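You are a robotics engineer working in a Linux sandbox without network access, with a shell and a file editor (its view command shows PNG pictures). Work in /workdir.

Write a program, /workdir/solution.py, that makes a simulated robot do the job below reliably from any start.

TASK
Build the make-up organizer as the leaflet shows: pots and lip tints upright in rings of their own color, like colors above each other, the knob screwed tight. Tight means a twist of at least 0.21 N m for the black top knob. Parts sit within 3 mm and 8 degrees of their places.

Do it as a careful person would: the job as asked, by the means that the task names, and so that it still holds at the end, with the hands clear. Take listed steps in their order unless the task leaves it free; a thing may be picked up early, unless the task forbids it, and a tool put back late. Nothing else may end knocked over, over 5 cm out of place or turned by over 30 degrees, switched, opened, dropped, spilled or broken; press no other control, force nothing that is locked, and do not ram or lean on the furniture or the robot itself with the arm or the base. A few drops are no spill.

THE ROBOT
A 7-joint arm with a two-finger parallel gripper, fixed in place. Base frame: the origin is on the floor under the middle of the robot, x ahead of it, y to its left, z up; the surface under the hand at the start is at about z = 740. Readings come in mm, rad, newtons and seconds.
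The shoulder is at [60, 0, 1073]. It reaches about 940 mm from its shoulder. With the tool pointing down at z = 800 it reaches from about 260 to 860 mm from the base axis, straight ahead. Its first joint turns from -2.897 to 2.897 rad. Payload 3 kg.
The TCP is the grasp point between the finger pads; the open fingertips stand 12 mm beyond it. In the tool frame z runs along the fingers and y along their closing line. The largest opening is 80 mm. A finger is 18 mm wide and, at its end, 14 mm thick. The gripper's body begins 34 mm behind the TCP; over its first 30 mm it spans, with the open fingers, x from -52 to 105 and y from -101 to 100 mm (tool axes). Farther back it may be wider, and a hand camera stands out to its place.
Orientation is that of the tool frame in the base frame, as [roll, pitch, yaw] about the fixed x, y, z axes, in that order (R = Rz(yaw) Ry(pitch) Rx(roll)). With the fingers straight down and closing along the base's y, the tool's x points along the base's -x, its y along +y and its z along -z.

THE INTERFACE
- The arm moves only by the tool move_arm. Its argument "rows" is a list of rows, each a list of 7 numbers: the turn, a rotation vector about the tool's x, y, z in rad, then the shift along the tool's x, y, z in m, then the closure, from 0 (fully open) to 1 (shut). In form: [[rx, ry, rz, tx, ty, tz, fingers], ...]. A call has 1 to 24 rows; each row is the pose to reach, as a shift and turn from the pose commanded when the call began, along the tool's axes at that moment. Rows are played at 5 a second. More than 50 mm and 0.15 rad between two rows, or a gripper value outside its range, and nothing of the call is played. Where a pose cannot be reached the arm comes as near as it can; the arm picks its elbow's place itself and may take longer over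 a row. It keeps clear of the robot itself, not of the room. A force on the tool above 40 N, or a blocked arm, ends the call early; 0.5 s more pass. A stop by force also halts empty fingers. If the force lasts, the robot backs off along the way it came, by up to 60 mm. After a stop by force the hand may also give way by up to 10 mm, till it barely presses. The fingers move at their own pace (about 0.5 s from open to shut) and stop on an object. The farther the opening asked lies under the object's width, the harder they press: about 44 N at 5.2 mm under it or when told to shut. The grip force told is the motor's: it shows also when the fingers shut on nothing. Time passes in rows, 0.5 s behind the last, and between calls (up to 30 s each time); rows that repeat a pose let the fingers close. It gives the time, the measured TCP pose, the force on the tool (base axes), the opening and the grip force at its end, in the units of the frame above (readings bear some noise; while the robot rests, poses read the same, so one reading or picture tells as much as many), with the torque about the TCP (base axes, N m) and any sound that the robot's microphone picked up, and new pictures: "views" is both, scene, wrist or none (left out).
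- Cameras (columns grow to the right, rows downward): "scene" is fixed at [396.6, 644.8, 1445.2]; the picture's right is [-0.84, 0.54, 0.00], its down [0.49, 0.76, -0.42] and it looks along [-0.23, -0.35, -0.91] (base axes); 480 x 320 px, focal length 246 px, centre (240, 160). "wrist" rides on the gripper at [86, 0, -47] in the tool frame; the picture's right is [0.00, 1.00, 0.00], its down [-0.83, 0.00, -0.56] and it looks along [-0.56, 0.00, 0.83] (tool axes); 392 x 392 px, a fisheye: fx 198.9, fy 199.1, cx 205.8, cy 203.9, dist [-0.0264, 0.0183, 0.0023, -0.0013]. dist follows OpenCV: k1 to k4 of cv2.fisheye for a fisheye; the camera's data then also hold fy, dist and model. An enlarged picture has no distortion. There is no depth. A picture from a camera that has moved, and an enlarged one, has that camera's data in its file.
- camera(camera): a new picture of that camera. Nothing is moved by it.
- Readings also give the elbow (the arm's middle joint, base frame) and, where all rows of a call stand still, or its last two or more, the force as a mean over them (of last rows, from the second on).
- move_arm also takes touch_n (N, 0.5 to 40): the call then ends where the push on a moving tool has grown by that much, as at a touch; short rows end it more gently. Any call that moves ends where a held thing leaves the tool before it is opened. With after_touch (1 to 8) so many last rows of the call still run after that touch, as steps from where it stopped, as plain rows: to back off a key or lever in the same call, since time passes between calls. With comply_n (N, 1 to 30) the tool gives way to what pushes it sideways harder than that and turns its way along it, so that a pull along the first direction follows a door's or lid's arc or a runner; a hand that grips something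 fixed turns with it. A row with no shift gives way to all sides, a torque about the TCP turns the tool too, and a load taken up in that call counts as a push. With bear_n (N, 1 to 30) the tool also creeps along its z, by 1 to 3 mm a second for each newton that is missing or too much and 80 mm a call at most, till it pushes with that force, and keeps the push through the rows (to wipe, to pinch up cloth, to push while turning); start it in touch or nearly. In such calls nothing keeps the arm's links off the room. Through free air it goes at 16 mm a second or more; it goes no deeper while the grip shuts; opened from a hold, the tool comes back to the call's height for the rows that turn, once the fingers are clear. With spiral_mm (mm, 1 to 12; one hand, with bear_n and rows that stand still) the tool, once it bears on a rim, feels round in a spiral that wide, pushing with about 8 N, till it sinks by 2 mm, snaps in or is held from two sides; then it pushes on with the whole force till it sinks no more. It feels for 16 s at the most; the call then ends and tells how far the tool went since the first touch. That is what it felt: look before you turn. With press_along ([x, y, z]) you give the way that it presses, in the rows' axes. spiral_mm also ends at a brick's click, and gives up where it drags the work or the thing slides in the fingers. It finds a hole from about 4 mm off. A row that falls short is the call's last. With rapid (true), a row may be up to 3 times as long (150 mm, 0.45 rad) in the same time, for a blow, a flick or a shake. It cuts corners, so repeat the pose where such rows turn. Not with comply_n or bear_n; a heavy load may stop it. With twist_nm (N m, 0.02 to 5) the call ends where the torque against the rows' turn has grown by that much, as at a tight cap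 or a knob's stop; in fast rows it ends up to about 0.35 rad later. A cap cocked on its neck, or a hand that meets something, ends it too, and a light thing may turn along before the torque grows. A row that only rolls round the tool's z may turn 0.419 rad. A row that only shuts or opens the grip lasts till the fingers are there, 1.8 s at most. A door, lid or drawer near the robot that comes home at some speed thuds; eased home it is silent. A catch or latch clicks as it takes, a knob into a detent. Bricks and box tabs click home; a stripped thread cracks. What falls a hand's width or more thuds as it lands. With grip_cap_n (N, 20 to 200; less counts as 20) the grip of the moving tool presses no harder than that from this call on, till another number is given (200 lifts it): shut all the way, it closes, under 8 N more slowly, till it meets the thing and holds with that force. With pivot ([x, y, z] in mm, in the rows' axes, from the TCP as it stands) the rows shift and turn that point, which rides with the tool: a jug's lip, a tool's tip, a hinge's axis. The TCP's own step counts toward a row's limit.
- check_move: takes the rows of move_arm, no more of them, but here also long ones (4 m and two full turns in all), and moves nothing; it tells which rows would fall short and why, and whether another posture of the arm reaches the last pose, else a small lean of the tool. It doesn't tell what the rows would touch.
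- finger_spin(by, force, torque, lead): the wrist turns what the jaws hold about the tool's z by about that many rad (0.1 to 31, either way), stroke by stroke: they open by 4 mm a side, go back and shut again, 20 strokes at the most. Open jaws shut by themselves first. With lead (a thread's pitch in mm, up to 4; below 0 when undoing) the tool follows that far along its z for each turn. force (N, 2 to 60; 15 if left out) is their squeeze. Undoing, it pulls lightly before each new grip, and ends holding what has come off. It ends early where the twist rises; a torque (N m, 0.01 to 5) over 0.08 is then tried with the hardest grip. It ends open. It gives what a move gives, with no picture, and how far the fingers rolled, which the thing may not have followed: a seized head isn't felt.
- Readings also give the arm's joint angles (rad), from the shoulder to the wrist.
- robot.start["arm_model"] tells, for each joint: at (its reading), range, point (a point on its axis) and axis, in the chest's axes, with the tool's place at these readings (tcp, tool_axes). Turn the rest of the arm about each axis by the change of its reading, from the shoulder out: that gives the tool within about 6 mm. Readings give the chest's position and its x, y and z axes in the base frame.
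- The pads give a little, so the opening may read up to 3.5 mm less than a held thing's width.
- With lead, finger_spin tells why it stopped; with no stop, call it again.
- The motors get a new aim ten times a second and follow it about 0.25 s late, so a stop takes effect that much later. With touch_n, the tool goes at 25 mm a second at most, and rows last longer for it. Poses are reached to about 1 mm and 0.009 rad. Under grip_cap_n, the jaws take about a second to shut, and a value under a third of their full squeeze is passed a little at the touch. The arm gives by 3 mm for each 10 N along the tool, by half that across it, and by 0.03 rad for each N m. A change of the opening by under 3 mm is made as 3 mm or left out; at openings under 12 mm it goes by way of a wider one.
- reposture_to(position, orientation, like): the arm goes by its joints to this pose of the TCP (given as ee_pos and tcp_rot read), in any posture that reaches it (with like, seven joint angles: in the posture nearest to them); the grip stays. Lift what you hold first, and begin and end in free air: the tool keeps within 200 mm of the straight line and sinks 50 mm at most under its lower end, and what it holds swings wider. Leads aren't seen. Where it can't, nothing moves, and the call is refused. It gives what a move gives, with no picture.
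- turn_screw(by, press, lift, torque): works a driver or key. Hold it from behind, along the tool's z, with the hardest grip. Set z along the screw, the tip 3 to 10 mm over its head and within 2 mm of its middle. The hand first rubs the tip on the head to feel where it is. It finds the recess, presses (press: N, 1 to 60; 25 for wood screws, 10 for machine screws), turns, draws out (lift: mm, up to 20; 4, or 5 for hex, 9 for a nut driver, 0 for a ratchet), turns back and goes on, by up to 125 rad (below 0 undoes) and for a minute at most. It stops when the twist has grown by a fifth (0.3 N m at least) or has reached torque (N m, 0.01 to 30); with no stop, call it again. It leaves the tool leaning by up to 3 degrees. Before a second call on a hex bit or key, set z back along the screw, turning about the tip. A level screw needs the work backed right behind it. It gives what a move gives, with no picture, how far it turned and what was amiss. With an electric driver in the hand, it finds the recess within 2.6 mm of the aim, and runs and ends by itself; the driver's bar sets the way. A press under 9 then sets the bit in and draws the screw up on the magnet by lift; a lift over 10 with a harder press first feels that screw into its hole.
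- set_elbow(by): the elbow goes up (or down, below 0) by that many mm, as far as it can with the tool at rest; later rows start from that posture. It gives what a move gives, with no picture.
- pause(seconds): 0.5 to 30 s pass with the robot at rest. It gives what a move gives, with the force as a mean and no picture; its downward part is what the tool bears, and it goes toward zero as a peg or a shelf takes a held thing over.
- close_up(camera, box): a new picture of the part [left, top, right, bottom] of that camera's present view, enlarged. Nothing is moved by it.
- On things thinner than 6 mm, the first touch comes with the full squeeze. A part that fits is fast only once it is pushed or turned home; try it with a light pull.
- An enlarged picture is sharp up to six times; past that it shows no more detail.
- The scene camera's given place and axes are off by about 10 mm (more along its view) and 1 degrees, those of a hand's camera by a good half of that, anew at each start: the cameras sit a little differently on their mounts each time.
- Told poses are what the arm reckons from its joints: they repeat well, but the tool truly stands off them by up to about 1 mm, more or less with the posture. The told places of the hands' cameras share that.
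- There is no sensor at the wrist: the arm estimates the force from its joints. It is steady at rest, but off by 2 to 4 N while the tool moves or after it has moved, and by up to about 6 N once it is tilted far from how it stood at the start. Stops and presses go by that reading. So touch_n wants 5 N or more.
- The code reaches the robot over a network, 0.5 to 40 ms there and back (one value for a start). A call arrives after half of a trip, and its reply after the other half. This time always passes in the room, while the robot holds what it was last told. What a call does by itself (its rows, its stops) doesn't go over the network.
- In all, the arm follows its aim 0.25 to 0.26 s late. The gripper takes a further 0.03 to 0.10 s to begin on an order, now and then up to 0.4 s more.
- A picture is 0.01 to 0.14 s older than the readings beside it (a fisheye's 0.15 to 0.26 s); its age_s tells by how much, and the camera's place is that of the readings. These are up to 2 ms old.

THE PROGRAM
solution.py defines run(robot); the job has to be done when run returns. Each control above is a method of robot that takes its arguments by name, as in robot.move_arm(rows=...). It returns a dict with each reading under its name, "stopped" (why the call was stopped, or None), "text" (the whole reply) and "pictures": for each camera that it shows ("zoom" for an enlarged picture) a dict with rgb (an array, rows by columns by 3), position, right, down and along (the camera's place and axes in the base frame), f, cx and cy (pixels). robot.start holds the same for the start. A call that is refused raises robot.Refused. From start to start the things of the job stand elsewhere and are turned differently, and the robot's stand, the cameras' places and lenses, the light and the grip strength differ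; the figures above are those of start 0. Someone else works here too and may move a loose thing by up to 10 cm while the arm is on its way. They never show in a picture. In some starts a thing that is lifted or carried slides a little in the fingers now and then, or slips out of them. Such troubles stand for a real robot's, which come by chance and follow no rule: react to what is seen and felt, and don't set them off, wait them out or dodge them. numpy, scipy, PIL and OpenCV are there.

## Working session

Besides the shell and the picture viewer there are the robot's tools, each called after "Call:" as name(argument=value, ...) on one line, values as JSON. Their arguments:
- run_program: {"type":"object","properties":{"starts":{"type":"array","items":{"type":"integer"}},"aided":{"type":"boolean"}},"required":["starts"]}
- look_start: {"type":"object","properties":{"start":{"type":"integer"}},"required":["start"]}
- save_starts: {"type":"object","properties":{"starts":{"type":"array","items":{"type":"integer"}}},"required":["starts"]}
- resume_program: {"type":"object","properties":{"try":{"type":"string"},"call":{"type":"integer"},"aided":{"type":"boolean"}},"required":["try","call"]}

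Start 0 reads:
t: 0.0
ee_pos: [199.1, 418.3, 1021.7]
tcp_rot: [-3.14, 0.002, -3.137]
wrist_force: [0.0, 0.0, 0.0]
torque: [0.0, 0.0, 0.0]
opening: 80.0
finger_force: 0.1
joint angles: [1.244, -0.257, 0.007, 2.489, -0.002, 0.909, 1.246]
elbow: [58.9, 0.1, 1400.0]
chest position: [0.1, 0.0, 1072.8]
chest axes: [[1.0, 0.0002, 0.0], [-0.0002, 1.0, 0.0], [0.0, 0.0, 1.0]]
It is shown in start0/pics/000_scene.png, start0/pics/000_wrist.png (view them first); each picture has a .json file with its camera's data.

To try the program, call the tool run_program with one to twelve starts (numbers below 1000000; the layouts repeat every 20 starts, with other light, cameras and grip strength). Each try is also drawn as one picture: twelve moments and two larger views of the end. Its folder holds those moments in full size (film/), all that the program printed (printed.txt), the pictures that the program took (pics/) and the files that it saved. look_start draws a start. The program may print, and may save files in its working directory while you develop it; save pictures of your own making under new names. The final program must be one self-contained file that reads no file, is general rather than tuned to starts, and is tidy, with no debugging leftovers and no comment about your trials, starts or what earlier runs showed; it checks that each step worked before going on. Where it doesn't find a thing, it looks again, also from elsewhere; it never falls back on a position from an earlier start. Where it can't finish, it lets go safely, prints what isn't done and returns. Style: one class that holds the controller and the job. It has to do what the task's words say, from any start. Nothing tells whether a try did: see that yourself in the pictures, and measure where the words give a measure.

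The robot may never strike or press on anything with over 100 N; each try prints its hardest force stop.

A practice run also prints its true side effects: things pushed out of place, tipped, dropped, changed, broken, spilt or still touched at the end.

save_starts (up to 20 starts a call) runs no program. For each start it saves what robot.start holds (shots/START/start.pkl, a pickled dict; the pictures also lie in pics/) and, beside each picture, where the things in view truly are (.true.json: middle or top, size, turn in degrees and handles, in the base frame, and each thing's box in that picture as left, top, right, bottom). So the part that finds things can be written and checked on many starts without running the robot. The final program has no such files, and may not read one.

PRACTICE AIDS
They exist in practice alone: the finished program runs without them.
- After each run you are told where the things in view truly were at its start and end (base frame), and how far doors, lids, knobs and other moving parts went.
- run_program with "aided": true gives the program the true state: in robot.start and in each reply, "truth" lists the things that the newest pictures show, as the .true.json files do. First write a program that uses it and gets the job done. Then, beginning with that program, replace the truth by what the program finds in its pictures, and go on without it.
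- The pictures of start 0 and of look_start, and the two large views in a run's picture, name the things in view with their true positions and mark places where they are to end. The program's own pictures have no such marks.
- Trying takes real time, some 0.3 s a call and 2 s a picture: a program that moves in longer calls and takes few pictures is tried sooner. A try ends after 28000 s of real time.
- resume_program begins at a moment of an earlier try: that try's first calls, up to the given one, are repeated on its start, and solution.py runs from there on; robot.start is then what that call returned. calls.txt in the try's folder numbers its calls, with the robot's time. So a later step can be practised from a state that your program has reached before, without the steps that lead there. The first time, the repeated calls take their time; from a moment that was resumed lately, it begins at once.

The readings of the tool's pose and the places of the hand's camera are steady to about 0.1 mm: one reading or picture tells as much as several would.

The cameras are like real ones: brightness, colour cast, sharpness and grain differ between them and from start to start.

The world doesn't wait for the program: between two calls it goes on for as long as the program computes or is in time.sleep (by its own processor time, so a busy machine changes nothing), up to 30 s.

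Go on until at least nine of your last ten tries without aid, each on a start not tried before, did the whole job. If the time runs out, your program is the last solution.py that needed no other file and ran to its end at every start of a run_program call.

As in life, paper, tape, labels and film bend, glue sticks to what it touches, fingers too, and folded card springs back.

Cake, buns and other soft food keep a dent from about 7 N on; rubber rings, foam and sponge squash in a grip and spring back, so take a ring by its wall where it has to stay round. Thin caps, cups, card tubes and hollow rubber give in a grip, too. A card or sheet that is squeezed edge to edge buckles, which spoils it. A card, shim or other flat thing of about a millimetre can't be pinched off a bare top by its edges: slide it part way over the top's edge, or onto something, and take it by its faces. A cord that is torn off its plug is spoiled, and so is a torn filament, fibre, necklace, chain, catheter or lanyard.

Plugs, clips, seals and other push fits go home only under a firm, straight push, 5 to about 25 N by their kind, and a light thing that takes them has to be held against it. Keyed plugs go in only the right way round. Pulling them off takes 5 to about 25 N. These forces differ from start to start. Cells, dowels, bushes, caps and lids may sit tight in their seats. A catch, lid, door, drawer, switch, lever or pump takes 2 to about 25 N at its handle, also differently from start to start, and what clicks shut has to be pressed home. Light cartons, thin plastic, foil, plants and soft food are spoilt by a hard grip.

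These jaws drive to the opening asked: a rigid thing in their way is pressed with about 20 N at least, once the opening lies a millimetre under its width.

```bash
cd /workdir; ls -laR . | head -50; cat start0/pics/*.json; nproc; python3 -V
```

```text
.:
total 16
drwxr-xr-x  4 agent agent 4096 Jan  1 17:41 .
drwxr-xr-x 22 root  root  4096 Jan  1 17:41 ..
drwxr-xr-x  2 agent agent 4096 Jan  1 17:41 pics
drwxr-xr-x  3 agent agent 4096 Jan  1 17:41 start0

./pics:
total 8
drwxr-xr-x 2 agent agent 4096 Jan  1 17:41 .
drwxr-xr-x 4 agent agent 4096 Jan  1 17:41 ..

./start0:
total 12
drwxr-xr-x 3 agent agent 4096 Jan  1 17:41 .
drwxr-xr-x 4 agent agent 4096 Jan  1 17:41 ..
drwxr-xr-x 2 agent agent 4096 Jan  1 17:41 pics

./start0/pics:
total 548
drwxr-xr-x 2 agent agent   4096 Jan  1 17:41 .
drwxr-xr-x 3 agent agent   4096 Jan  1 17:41 ..
-rw-r--r-- 1 agent agent    196 Jan  1  1970 000_scene.json
-rw-r--r-- 1 agent agent 275424 Jan  1  1970 000_scene.png
-rw-r--r-- 1 agent agent    270 Jan  1  1970 000_wrist.json
-rw-r--r-- 1 agent agent 266085 Jan  1  1970 000_wrist.png
{"position": [396.6, 644.8, 1445.2], "right": [-0.8398, 0.5429, 0.0], "down": [0.4935, 0.7634, -0.4167], "along": [-0.2262, -0.3499, -0.9091], "f": 245.5, "cx": 240.0, "cy": 160.0, "age_s": 0.092}{"position": [113.0, 418.4, 1068.7], "right": [-0.006, 1.0, -0.0029], "down": [0.8257, 0.0066, 0.5641], "along": [0.5641, 0.0009, -0.8257], "f": 198.9, "cx": 205.8, "cy": 203.9, "fy": 199.1, "dist": [-0.0264, 0.0183, 0.0023, -0.0013], "model": "fisheye", "age_s": 0.187}2
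Python 3.13.15
```

View /workdir/start0/pics/000_scene.png

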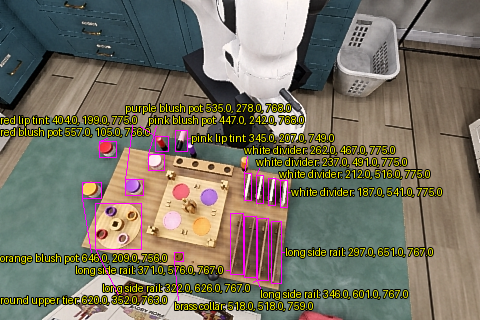

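View /workdir/start0/pics/000_wrist.png

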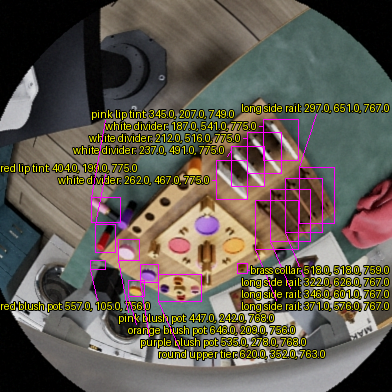

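Call:
save_starts(starts=[0,1,2,3,4,5,6,7,8,9,10,11,12,13,14,15,16,17,18,19])

```text
shots/0: start.pkl, pics/000_scene.true.json, pics/000_wrist.true.json
shots/1: start.pkl, pics/000_scene.true.json, pics/000_wrist.true.json
shots/2: start.pkl, pics/000_scene.true.json, pics/000_wrist.true.json
shots/3: start.pkl, pics/000_scene.true.json, pics/000_wrist.true.json
shots/4: start.pkl, pics/000_scene.true.json, pics/000_wrist.true.json
shots/5: start.pkl, pics/000_scene.true.json, pics/000_wrist.true.json
shots/6: start.pkl, pics/000_scene.true.json, pics/000_wrist.true.json
shots/7: start.pkl, pics/000_scene.true.json, pics/000_wrist.true.json
shots/8: start.pkl, pics/000_scene.true.json, pics/000_wrist.true.json
shots/9: start.pkl, pics/000_scene.true.json, pics/000_wrist.true.json
shots/10: start.pkl, pics/000_scene.true.json, pics/000_wrist.true.json
shots/11: start.pkl, pics/000_scene.true.json, pics/000_wrist.true.json
shots/12: start.pkl, pics/000_scene.true.json, pics/000_wrist.true.json
shots/13: start.pkl, pics/000_scene.true.json, pics/000_wrist.true.json
shots/14: start.pkl, pics/000_scene.true.json, pics/000_wrist.true.json
shots/15: start.pkl, pics/000_scene.true.json, pics/000_wrist.true.json
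shots/16: start.pkl, pics/000_scene.true.json, pics/000_wrist.true.json
shots/17: start.pkl, pics/000_scene.true.json, pics/000_wrist.true.json
shots/18: start.pkl, pics/000_scene.true.json, pics/000_wrist.true.json
shots/19: start.pkl, pics/000_scene.true.json, pics/000_wrist.true.json
```

```bash
cd /workdir; ls -R shots | head -30; cat shots/0/pics/*.true.json 2>/dev/null | head -300
```

```text
shots:
0
1
10
11
12
13
14
15
16
17
18
19
2
3
4
5
6
7
8
9

shots/0:
pics
start.pkl

shots/0/pics:
000_scene.json
000_scene.png
000_scene.true.json
{"time_s": 0.0, "things": [{"name": "long side rail", "centre": [297.0, 651.0, 767.0], "size": [152.0, 5.0, 30.0], "yaw": 45.0, "tilt": 0, "foot_top_z": [752.0, 782.0], "box": [271, 221, 281, 283]}, {"name": "white divider", "centre": [187.0, 541.0, 775.0], "size": [69.0, 5.0, 46.0], "yaw": 45.0, "tilt": 0, "foot_top_z": [752.0, 798.0], "box": [280, 180, 287, 207]}, {"name": "long side rail", "centre": [322.0, 626.0, 767.0], "size": [152.0, 5.0, 30.0], "yaw": 45.0, "tilt": 0, "foot_top_z": [752.0, 782.0], "box": [257, 218, 268, 280]}, {"name": "white divider", "centre": [212.0, 516.0, 775.0], "size": [69.0, 5.0, 46.0], "yaw": 45.0, "tilt": 0, "foot_top_z": [752.0, 798.0], "box": [268, 178, 275, 205]}, {"name": "long side rail", "centre": [346.0, 601.0, 767.0], "size": [152.0, 5.0, 30.0], "yaw": 45.0, "tilt": 0, "foot_top_z": [752.0, 782.0], "box": [244, 216, 256, 277]}, {"name": "white divider", "centre": [237.0, 491.0, 775.0], "size": [69.0, 5.0, 46.0], "yaw": 45.0, "tilt": 0, "foot_top_z": [752.0, 798.0], "box": [256, 175, 263, 203]}, {"name": "long side rail", "centre": [371.0, 576.0, 767.0], "size": [152.0, 5.0, 30.0], "yaw": 45.0, "tilt": 0, "foot_top_z": [752.0, 782.0], "box": [230, 213, 243, 274]}, {"name": "white divider",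 "centre": [262.0, 467.0, 775.0], "size": [69.0, 5.0, 46.0], "yaw": 45.0, "tilt": 0, "foot_top_z": [752.0, 798.0], "box": [244, 173, 251, 200]}, {"name": "red blush pot", "centre": [557.0, 105.0, 756.0], "size": [40.0, 40.0, 32.0], "yaw": 75.0, "tilt": 0, "foot_top_z": [740.0, 772.0], "box": [99, 141, 116, 157]}, {"name": "pink blush pot", "centre": [447.0, 242.0, 768.0], "size": [40.0, 40.0, 32.0], "yaw": -45.0, "tilt": 0, "foot_top_z": [752.0, 784.0], "box": [148, 154, 164, 170]}, {"name": "orange blush pot", "centre": [646.0, 209.0, 756.0], "size": [40.0, 40.0, 32.0], "yaw": -149.0, "tilt": 0, "foot_top_z": [740.0, 772.0], "box": [82, 182, 101, 198]}, {"name": "purple blush pot", "centre": [535.0, 278.0, 768.0], "size": [40.0, 40.0, 32.0], "yaw": 11.0, "tilt": 0, "foot_top_z": [752.0, 784.0], "box": [125, 179, 143, 195]}, {"name": "round upper tier", "centre": [620.0, 352.0, 763.0], "size": [125.0, 125.0, 22.0], "yaw": 45.0, "tilt": 0, "foot_top_z": [752.0, 774.0], "box": [95, 203, 141, 249]}, {"name": "brass collar", "centre": [518.0, 518.0, 759.0], "size": [22.0, 22.0, 14.0], "yaw": -127.0, "tilt": 0, "foot_top_z": [752.0, 766.0], "box": [174, 252, 183, 261]}, {"name": "red lip tint", "centre": [404.0, 199.0, 775.0], "size": [19.0, 19.0, 70.0], "yaw": 6.0, "tilt": 0, "foot_top_z": [740.0, 810.0], "box": [155, 136, 168, 151]}, {"name": "pink lip tint", "centre": [345.0, 207.0, 749.0], "size": [19.0, 19.0, 70.0], "yaw": -45.0, "tilt": 90, "foot_top_z": [736.0, 763.0], "box": [175, 130, 187, 151]}]}{"time_s": 0.0, "things": [{"name": "long side rail", "centre": [297.0, 651.0, 767.0], "size": [152.0, 5.0, 30.0], "yaw": 45.0, "tilt": 0, "foot_top_z": [752.0, 782.0], "box": [299, 167, 334, 223]}, {"name": "white divider", "centre": [187.0, 541.0, 775.0], "size": [69.0, 5.0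, 46.0], "yaw": 45.0, "tilt": 0, "foot_top_z": [752.0, 798.0], "box": [263, 119, 298, 160]}, {"name": "long side rail", "centre": [322.0, 626.0, 767.0], "size": [152.0, 5.0, 30.0], "yaw": 45.0, "tilt": 0, "foot_top_z": [752.0, 782.0], "box": [285, 178, 322, 232]}, {"name": "white divider", "centre": [212.0, 516.0, 775.0], "size": [69.0, 5.0, 46.0], "yaw": 45.0, "tilt": 0, "foot_top_z": [752.0, 798.0], "box": [247, 132, 281, 173]}, {"name": "long side rail", "centre": [346.0, 601.0, 767.0], "size": [152.0, 5.0, 30.0], "yaw": 45.0, "tilt": 0, "foot_top_z": [752.0, 782.0], "box": [270, 189, 310, 241]}, {"name": "white divider", "centre": [237.0, 491.0, 775.0], "size": [69.0, 5.0, 46.0], "yaw": 45.0, "tilt": 0, "foot_top_z": [752.0, 798.0], "box": [231, 146, 264, 186]}, {"name": "long side rail", "centre": [371.0, 576.0, 767.0], "size": [152.0, 5.0, 30.0], "yaw": 45.0, "tilt": 0, "foot_top_z": [752.0, 782.0], "box": [255, 200, 298, 249]}, {"name": "white divider", "centre": [262.0, 467.0, 775.0], "size": [69.0, 5.0, 46.0], "yaw": 45.0, "tilt": 0, "foot_top_z": [752.0, 798.0], "box": [216, 160, 247, 199]}, {"name": "red blush pot", "centre": [557.0, 105.0, 756.0], "size": [40.0, 40.0, 32.0], "yaw": 75.0, "tilt": 0, "foot_top_z": [740.0, 772.0], "box": [90, 260, 105, 269]}, {"name": "pink blush pot", "centre": [447.0, 242.0, 768.0], "size": [40.0, 40.0, 32.0], "yaw": -45.0, "tilt": 0, "foot_top_z": [752.0, 784.0], "box": [118, 239, 139, 260]}, {"name": "orange blush pot", "centre": [646.0, 209.0, 756.0], "size": [40.0, 40.0, 32.0], "yaw": -149.0, "tilt": 0, "foot_top_z": [740.0, 772.0], "box": [128, 280, 144, 296]}, {"name": "purple blush pot", "centre": [535.0, 278.0, 768.0], "size": [40.0, 40.0, 32.0], "yaw": 11.0, "tilt": 0, "foot_top_z": [752.0, 784.0], "box": [140, 264, 158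, 282]}, {"name": "round upper tier", "centre": [620.0, 352.0, 763.0], "size": [125.0, 125.0, 22.0], "yaw": 45.0, "tilt": 0, "foot_top_z": [752.0, 774.0], "box": [158, 274, 201, 301]}, {"name": "brass collar", "centre": [518.0, 518.0, 759.0], "size": [22.0, 22.0, 14.0], "yaw": -127.0, "tilt": 0, "foot_top_z": [752.0, 766.0], "box": [237, 263, 247, 273]}, {"name": "red lip tint", "centre": [404.0, 199.0, 775.0], "size": [19.0, 19.0, 70.0], "yaw": 6.0, "tilt": 0, "foot_top_z": [740.0, 810.0], "box": [95, 224, 115, 252]}, {"name": "pink lip tint", "centre": [345.0, 207.0, 749.0], "size": [19.0, 19.0, 70.0], "yaw": -45.0, "tilt": 90, "foot_top_z": [736.0, 763.0], "box": [91, 197, 120, 222]}]}
```

```bash
cd /workdir; mkdir -p tmp; cat > tmp/v.py <<'E'
import pickle, json, numpy as np, cv2
s=pickle.load(open('shots/0/start.pkl','rb'))
for k,v in s.items():
    if k!='pictures': print(k, v)
for c,p in s['pictures'].items():
    print(c,{k:(v if k!='rgb' else v.shape) for k,v in p.items()})
im=s['pictures']['scene']['rgb']
cv2.imwrite('tmp/a.png',cv2.resize(im[:,:,::-1],None,fx=3,fy=3,interpolation=cv2.INTER_CUBIC))
im=s['pictures']['wrist']['rgb']
cv2.imwrite('tmp/b.png',cv2.resize(im[:,:,::-1],None,fx=3,fy=3,interpolation=cv2.INTER_CUBIC))
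names=set()
for i in range(20):
    for c in ('scene','wrist'):
        for t in json.load(open(f'shots/{i}/pics/000_{c}.true.json'))['things']: names.add((t['name'],tuple(t['size'])))
print(names)
E
python3 tmp/v.py
```

```text
stopped None
text t: 0.0
ee_pos: [199.1, 418.3, 1021.7]
tcp_rot: [-3.14, 0.002, -3.137]
wrist_force: [0.0, 0.0, 0.0]
torque: [0.0, 0.0, 0.0]
opening: 80.0
finger_force: 0.1
joint angles: [1.244, -0.257, 0.007, 2.489, -0.002, 0.909, 1.246]
elbow: [58.9, 0.1, 1400.0]
chest position: [0.1, 0.0, 1072.8]
chest axes: [[1.0, 0.0002, 0.0], [-0.0002, 1.0, 0.0], [0.0, 0.0, 1.0]]
t 0.0
ee_pos [199.1, 418.3, 1021.7]
tcp_rot [-3.14, 0.002, -3.137]
wrist_force [0.0, 0.0, 0.0]
torque [0.0, 0.0, 0.0]
opening 80.0
finger_force 0.1
joint angles [1.244, -0.257, 0.007, 2.489, -0.002, 0.909, 1.246]
elbow [58.9, 0.1, 1400.0]
chest position [0.1, 0.0, 1072.8]
chest axes [[1.0, 0.0002, 0.0], [-0.0002, 1.0, 0.0], [0.0, 0.0, 1.0]]
arm_model {'at': [1.24442, -0.25674, 0.00611, 2.48936, -0.00122, 0.91019, 1.24634], 'range': [[-2.86234, 2.86234], [-1.72788, 1.72788], [-2.86234, 2.86234], [0.10472, 3.03687], [-2.86234, 2.86234], [-0.57596, 3.12414], [-3.64774, 2.07694]], 'point': [[60.0, 0.0, 0.0], [60.0, 0.0, 0.0], [34.3, -76.0, 305.6], [59.4, -0.3, 326.6], [171.0, 335.3, 155.7], [171.0, 335.3, 155.7], [198.8, 418.6, 48.6]], 'axis': [[0.0, 0.0, 1.0], [-0.9472, 0.3206, 0.0], [-0.0814, -0.2405, 0.9672], [-0.9491, 0.3149, -0.0016], [0.2493, 0.7485, -0.6145], [-0.9494, 0.3142, -0.0025], [0.002, -0.0019, -1.0]], 'slides': [False, False, False, False, False, False, False], 'tcp': [199.1, 418.5, -51.4], 'tool_axes': [[-1.0, -0.0049, -0.002], [-0.0049, 1.0, -0.0019], [0.002, -0.0019, -1.0]]}
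scene {'position': array([ 396.6,  644.8, 1445.2]), 'right': array([-0.8398,  0.5429,  0.    ]), 'down': array([ 0.4935,  0.7634, -0.4167]), 'along': array([-0.2262, -0.3499, -0.9091]), 'f': 245.5, 'cx': 240.0, 'cy': 160.0, 'age_s': 0.092, 'rgb': (320, 480, 3)}
wrist {'position': array([ 113. ,  418.4, 1068.7]), 'right': array([-0.006 ,  1.    , -0.0029]), 'down': array([0.8257, 0.0066, 0.5641]), 'along': array([ 0.5641,  0.0009, -0.8257]), 'f': 198.9, 'cx': 205.8, 'cy': 203.9, 'fy': 199.1, 'dist': array([-0.0264,  0.0183,  0.0023, -0.0013]), 'model': 'fisheye', 'age_s': 0.187, 'rgb': (392, 392, 3)}
{('brass collar', (22.0, 22.0, 14.0)), ('long side rail', (152.0, 5.0, 30.0)), ('round upper tier', (125.0, 125.0, 22.0)), ('red blush pot', (40.0, 40.0, 32.0)), ('red lip tint', (19.0, 19.0, 70.0)), ('pink lip tint', (19.0, 19.0, 70.0)), ('purple blush pot', (40.0, 40.0, 32.0)), ('pink blush pot', (40.0, 40.0, 32.0)), ('white divider', (69.0, 5.0, 46.0)), ('orange blush pot', (40.0, 40.0, 32.0))}
```

View /workdir/tmp/a.png

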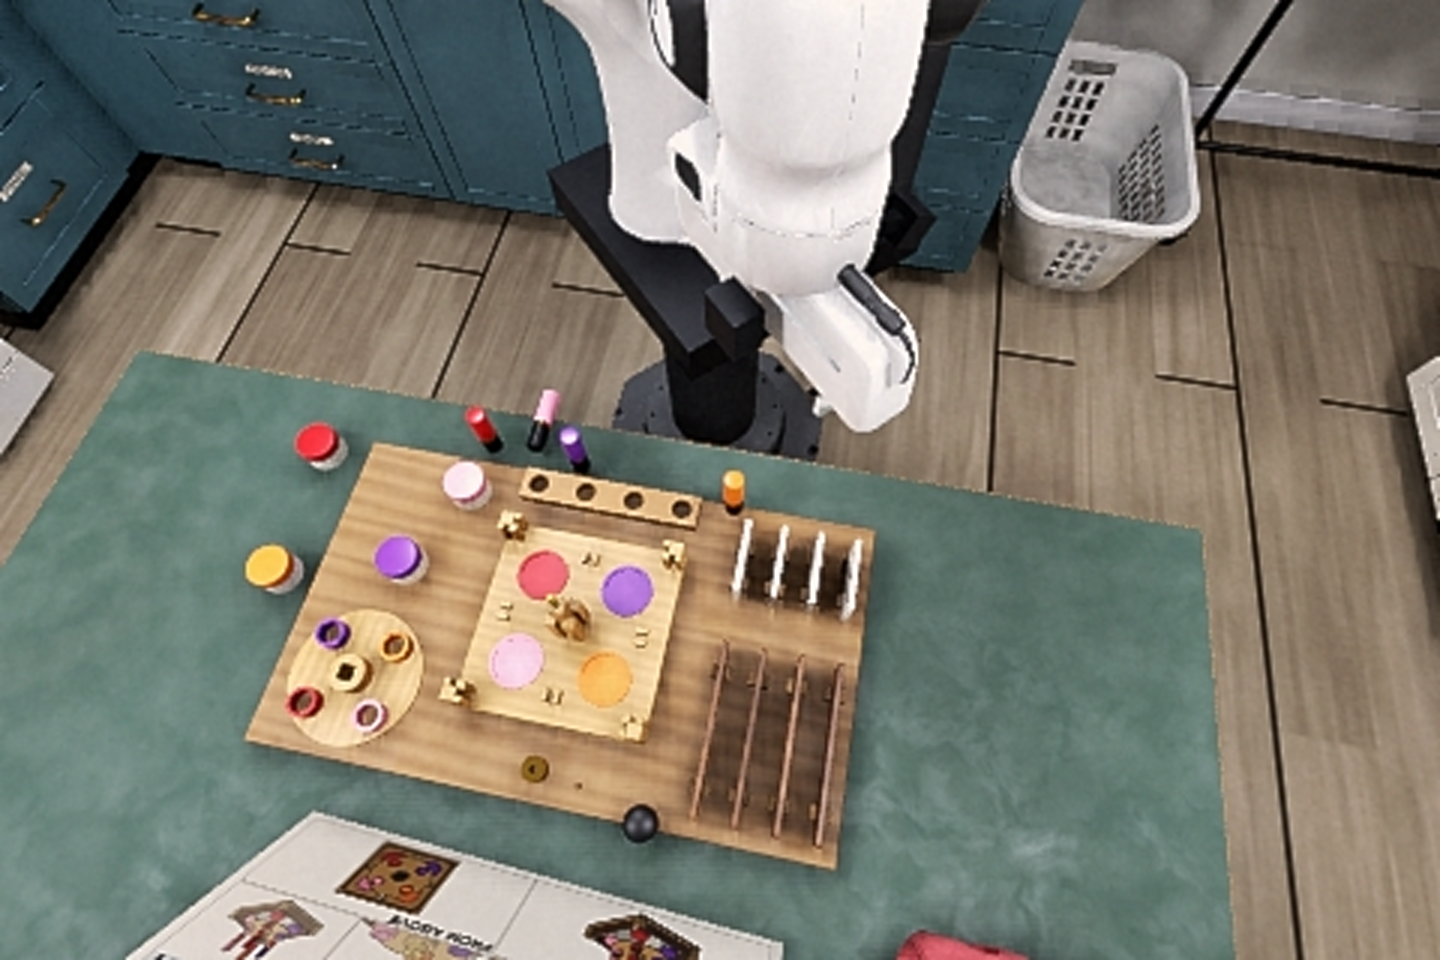

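View /workdir/tmp/b.png

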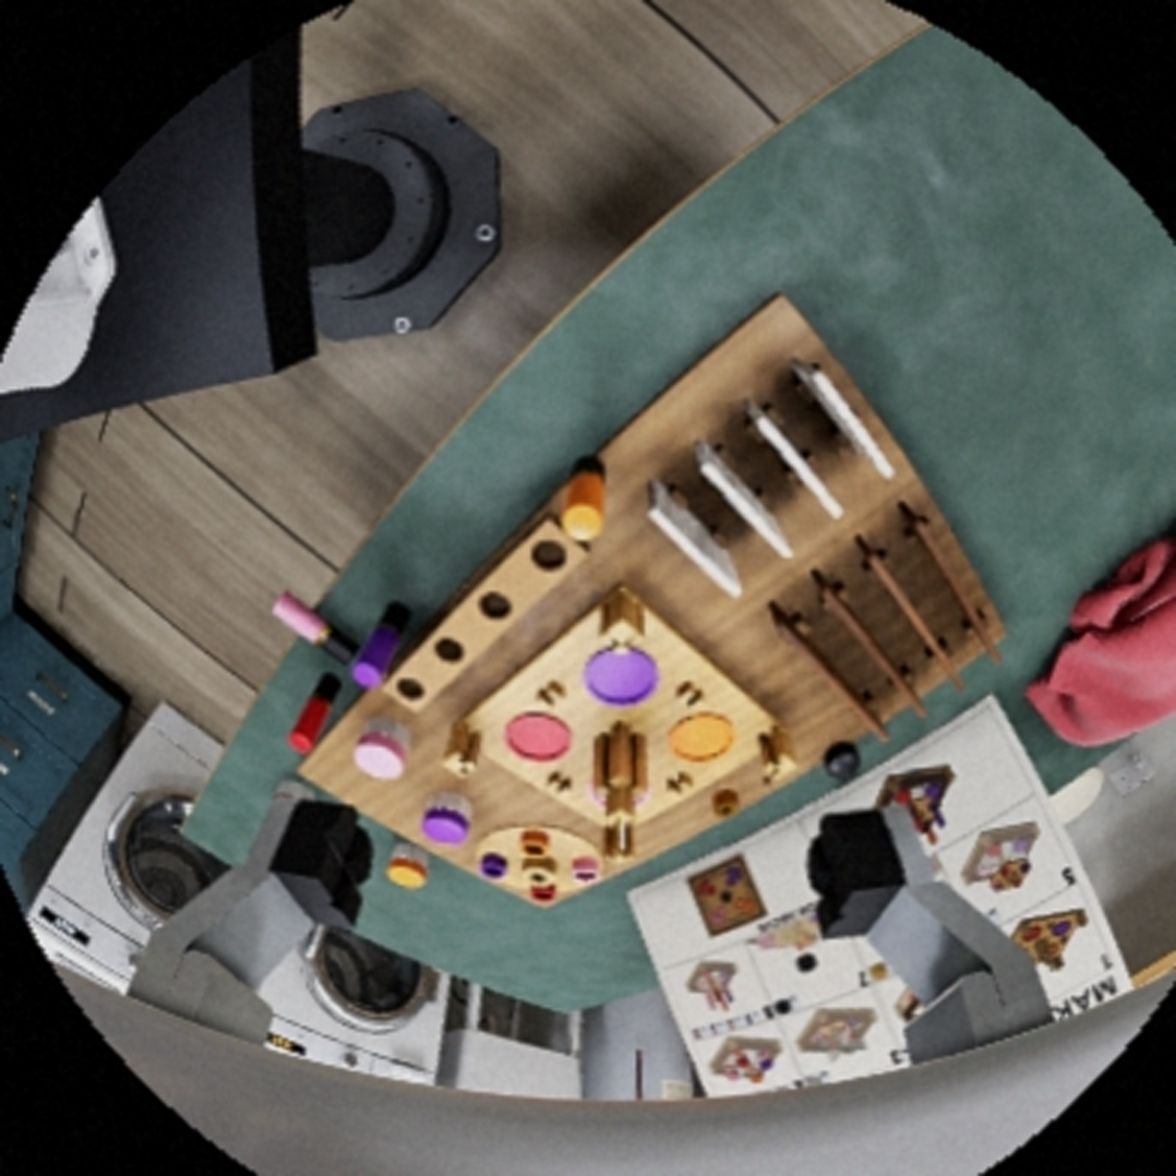

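```bash
cd /workdir; cat > tmp/v.py <<'E'
import pickle, json, numpy as np, cv2
ims=[]
for i in range(20):
    s=pickle.load(open(f'shots/{i}/start.pkl','rb'))
    im=s['pictures']['scene']['rgb'][:,:,::-1].copy()
    cv2.putText(im,str(i),(5,25),0,1,(0,255,255),2)
    ims.append(im)
    p=s['pictures']['scene']
    print(i,s['ee_pos'],s['tcp_rot'],p['position'],p['along'],p['f'], s['chest position'], s['joint angles'])
    p=s['pictures']['wrist']
    print('    ',p['f'],p.get('fy'),p['cx'],p['cy'],p.get('dist'),p['rgb'].shape, p['position']-s['ee_pos'])
for k in range(2):
    g=np.vstack([np.hstack(ims[k*12+r*3:k*12+r*3+3]+[np.zeros_like(ims[0])]*(3-len(ims[k*12+r*3:k*12+r*3+3]))) for r in range(4 if k==0 else 3)])
    cv2.imwrite(f'tmp/g{k}.png',g)
E
python3 tmp/v.py
```

```text
0 [199.1, 418.3, 1021.7] [-3.14, 0.002, -3.137] [ 396.6  644.8 1445.2] [-0.2262 -0.3499 -0.9091] 245.5 [0.1, 0.0, 1072.8] [1.244, -0.257, 0.007, 2.489, -0.002, 0.909, 1.246]
     198.9 199.1 205.8 203.9 [-0.0264  0.0183  0.0023 -0.0013] (392, 392, 3) [-86.1   0.1  47. ]
1 [111.6, 357.0, 1085.3] [-3.141, -0.003, 3.14] [  58.3  644.6 1287.5] [ 0.5481 -0.3602 -0.7549] 217.6 [0.1, 0.3, 1073.1] [1.361, -0.6, 0.058, 2.608, 0.04, 1.134, 1.395]
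     198.9 199.1 205.8 203.9 [-0.0264  0.0183  0.0023 -0.0013] (392, 392, 3) [-85.5  -0.3  47.8]
2 [443.5, 289.8, 1031.0] [-3.141, 0.0, 3.142] [ 398.3  642.9 1285.2] [-0.11   -0.4677 -0.877 ] 173.1 [0.0, -0.0, 1073.0] [0.646, -0.15, 0.002, 2.353, 0.0, 0.941, 0.646]
     198.9 199.1 205.8 203.9 [-0.0264  0.0183  0.0023 -0.0013] (392, 392, 3) [-85.9   0.3  47. ]
3 [318.3, 393.8, 998.7] [-3.141, 0.002, -3.138] [ 403.5 -488.7 1449.6] [ 0.2338  0.7534 -0.6146] 191.0 [-0.1, -0.0, 1073.2] [0.986, -0.133, 0.005, 2.424, 0.0, 0.85, 0.988]
     198.9 199.1 205.8 203.9 [-0.0264  0.0183  0.0023 -0.0013] (392, 392, 3) [-86.4  -0.2  47.3]
4 [384.2, -269.2, 1091.7] [-3.142, 0.0, 3.142] [ 224.7  637.2 1292.4] [ 0.3102 -0.8466 -0.4324] 232.2 [-0.0, -0.0, 1073.1] [-0.148, -0.457, -0.494, 2.428, -0.232, 1.134, -0.499]
     198.9 199.1 205.8 203.9 [-0.0264  0.0183  0.0023 -0.0013] (392, 392, 3) [-86.    0.6  47.1]
5 [72.6, 399.2, 1000.8] [3.142, 0.002, 3.142] [ 216.8  643.8 1285.6] [-0.2122 -0.4125 -0.8859] 171.6 [-0.1, 0.2, 1073.0] [1.244, -0.37, 0.298, 2.641, 0.14, 0.86, 1.431]
     198.9 199.1 205.8 203.9 [-0.0264  0.0183  0.0023 -0.0013] (392, 392, 3) [-86.    0.2  47. ]
6 [445.8, 285.5, 1027.0] [3.141, 0.0, -3.142] [  59.2  503.2 1287.5] [ 0.6128  0.2116 -0.7614] 196.2 [0.0, -0.1, 1072.8] [0.635, -0.148, 0.002, 2.36, 0.0, 0.929, 0.637]
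     198.9 199.1 205.8 203.9 [-0.0264  0.0183  0.0023 -0.0013] (392, 392, 3) [-85.5   0.5  47.2]
7 [350.1, 437.1, 1063.3] [-3.141, 0.0, -3.14] [  58.   643.8 1287.8] [ 0.5308 -0.4163 -0.7382] 193.5 [-0.0, 0.1, 1073.1] [0.979, -0.059, 0.005, 2.161, 0.0, 1.04, 0.984]
     198.9 199.1 205.8 203.9 [-0.0264  0.0183  0.0023 -0.0013] (392, 392, 3) [-86.1   0.1  47. ]
8 [210.4, 484.9, 1043.8] [-3.142, 0.0, 3.142] [ 224.8  647.8 1284.8] [ 0.3199 -0.1431 -0.9366] 193.2 [-0.0, 0.1, 1073.1] [1.248, -0.089, 0.021, 2.246, 0.002, 0.983, 1.269]
     198.9 199.1 205.8 203.9 [-0.0264  0.0183  0.0023 -0.0013] (392, 392, 3) [-85.4   0.3  47.1]
9 [44.8, 513.2, 1044.4] [-3.14, 0.0, -3.142] [ 395.9  643.6 1445.9] [-0.2683 -0.4227 -0.8657] 189.9 [0.0, -0.1, 1073.1] [1.281, -0.075, 0.314, 2.225, 0.028, 0.991, 1.58]
     198.9 199.1 205.8 203.9 [-0.0264  0.0183  0.0023 -0.0013] (392, 392, 3) [-85.5   0.   47.4]
10 [415.6, 365.2, 1086.5] [3.142, 0.0, -3.141] [  51.9  645.1 1444.8] [ 0.1295 -0.3249 -0.9368] 179.5 [0.0, 0.1, 1073.1] [0.787, -0.124, 0.01, 2.173, 0.002, 1.093, 0.798]
     198.9 199.1 205.8 203.9 [-0.0264  0.0183  0.0023 -0.0013] (392, 392, 3) [-86.2  -0.2  47.2]
11 [230.6, 463.4, 1066.3] [-3.141, 0.0, -3.142] [ 401.8  501.8 1444. ] [ 0.1193  0.1195 -0.9856] 176.4 [0.1, -0.3, 1073.1] [1.213, -0.154, 0.003, 2.258, 0.0, 1.035, 1.218]
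     198.9 199.1 205.8 203.9 [-0.0264  0.0183  0.0023 -0.0013] (392, 392, 3) [-85.8   0.3  47. ]
12 [397.9, 272.6, 1036.7] [3.138, 0.0, 3.133] [  57.9  640.9 1289.8] [ 0.5227 -0.603  -0.6026] 209.4 [-0.0, 0.1, 1073.0] [0.681, -0.3, -0.003, 2.491, 0.003, 0.949, 0.684]
     198.9 199.1 205.8 203.9 [-0.0264  0.0183  0.0023 -0.0013] (392, 392, 3) [-86.2   0.7  47.1]
13 [373.3, 417.3, 1058.3] [3.142, 0.0, -3.142] [ 222.7  643.5 1285.5] [ 0.177  -0.4245 -0.8879] 165.6 [-0.1, -0.2, 1073.0] [0.918, -0.063, 0.009, 2.178, 0.0, 1.026, 0.927]
     198.9 199.1 205.8 203.9 [-0.0264  0.0183  0.0023 -0.0013] (392, 392, 3) [-85.8  -0.2  47.3]
14 [377.4, 158.4, 1057.6] [3.141, 0.0, -3.141] [ 222.2  498.5 1444.1] [ 0.1487 -0.0984 -0.984 ] 172.2 [0.2, -0.1, 1073.0] [0.435, -0.593, 0.026, 2.677, 0.017, 1.058, 0.449]
     198.9 199.1 205.8 203.9 [-0.0264  0.0183  0.0023 -0.0013] (392, 392, 3) [-85.7   0.5  47. ]
15 [-7.9, 484.7, 1078.7] [-3.142, 0.002, -3.14] [ 396.3  646.2 1444.8] [-0.2445 -0.2529 -0.9361] 183.9 [-0.0, 0.0, 1073.0] [0.555, -0.389, 1.066, 2.238, 0.375, 1.129, 1.417]
     198.9 199.1 205.8 203.9 [-0.0264  0.0183  0.0023 -0.0013] (392, 392, 3) [-86.4   0.3  46.9]
16 [254.0, 434.2, 1064.4] [-3.142, 0.0, -3.14] [ 393.5 -491.9 1448. ] [-0.427   0.5357 -0.7285] 193.5 [0.1, -0.1, 1072.9] [1.143, -0.206, 0.009, 2.32, 0.002, 1.028, 1.148]
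     198.9 199.1 205.8 203.9 [-0.0264  0.0183  0.0023 -0.0013] (392, 392, 3) [-85.8  -0.5  47.3]
17 [478.5, 80.5, 1023.2] [-3.142, 0.0, 3.142] [ 226.5  642.4 1287.6] [ 0.4285 -0.5005 -0.7522] 191.4 [0.0, -0.0, 1073.2] [0.187, -0.305, 0.003, 2.532, 0.002, 0.915, 0.188]
     198.9 199.1 205.8 203.9 [-0.0264  0.0183  0.0023 -0.0013] (392, 392, 3) [-85.5   0.   47.3]
18 [83.1, 503.8, 1058.3] [-3.141, 0.0, 3.142] [ 224.2  496.  1445. ] [ 0.278  -0.263  -0.9239] 160.9 [0.0, 0.1, 1073.2] [1.199, -0.119, 0.318, 2.236, 0.044, 1.019, 1.492]
     198.9 199.1 205.8 203.9 [-0.0264  0.0183  0.0023 -0.0013] (392, 392, 3) [-85.4   0.3  47.2]
19 [480.1, 182.0, 1084.7] [3.14, 0.0, 3.14] [  58.2  646.1 1446.9] [ 0.5415 -0.2632 -0.7984] 240.3 [0.1, -0.1, 1073.2] [0.403, -0.279, 0.003, 2.34, 0.002, 1.08, 0.41]
     198.9 199.1 205.8 203.9 [-0.0264  0.0183  0.0023 -0.0013] (392, 392, 3) [-85.9   0.3  47. ]
```

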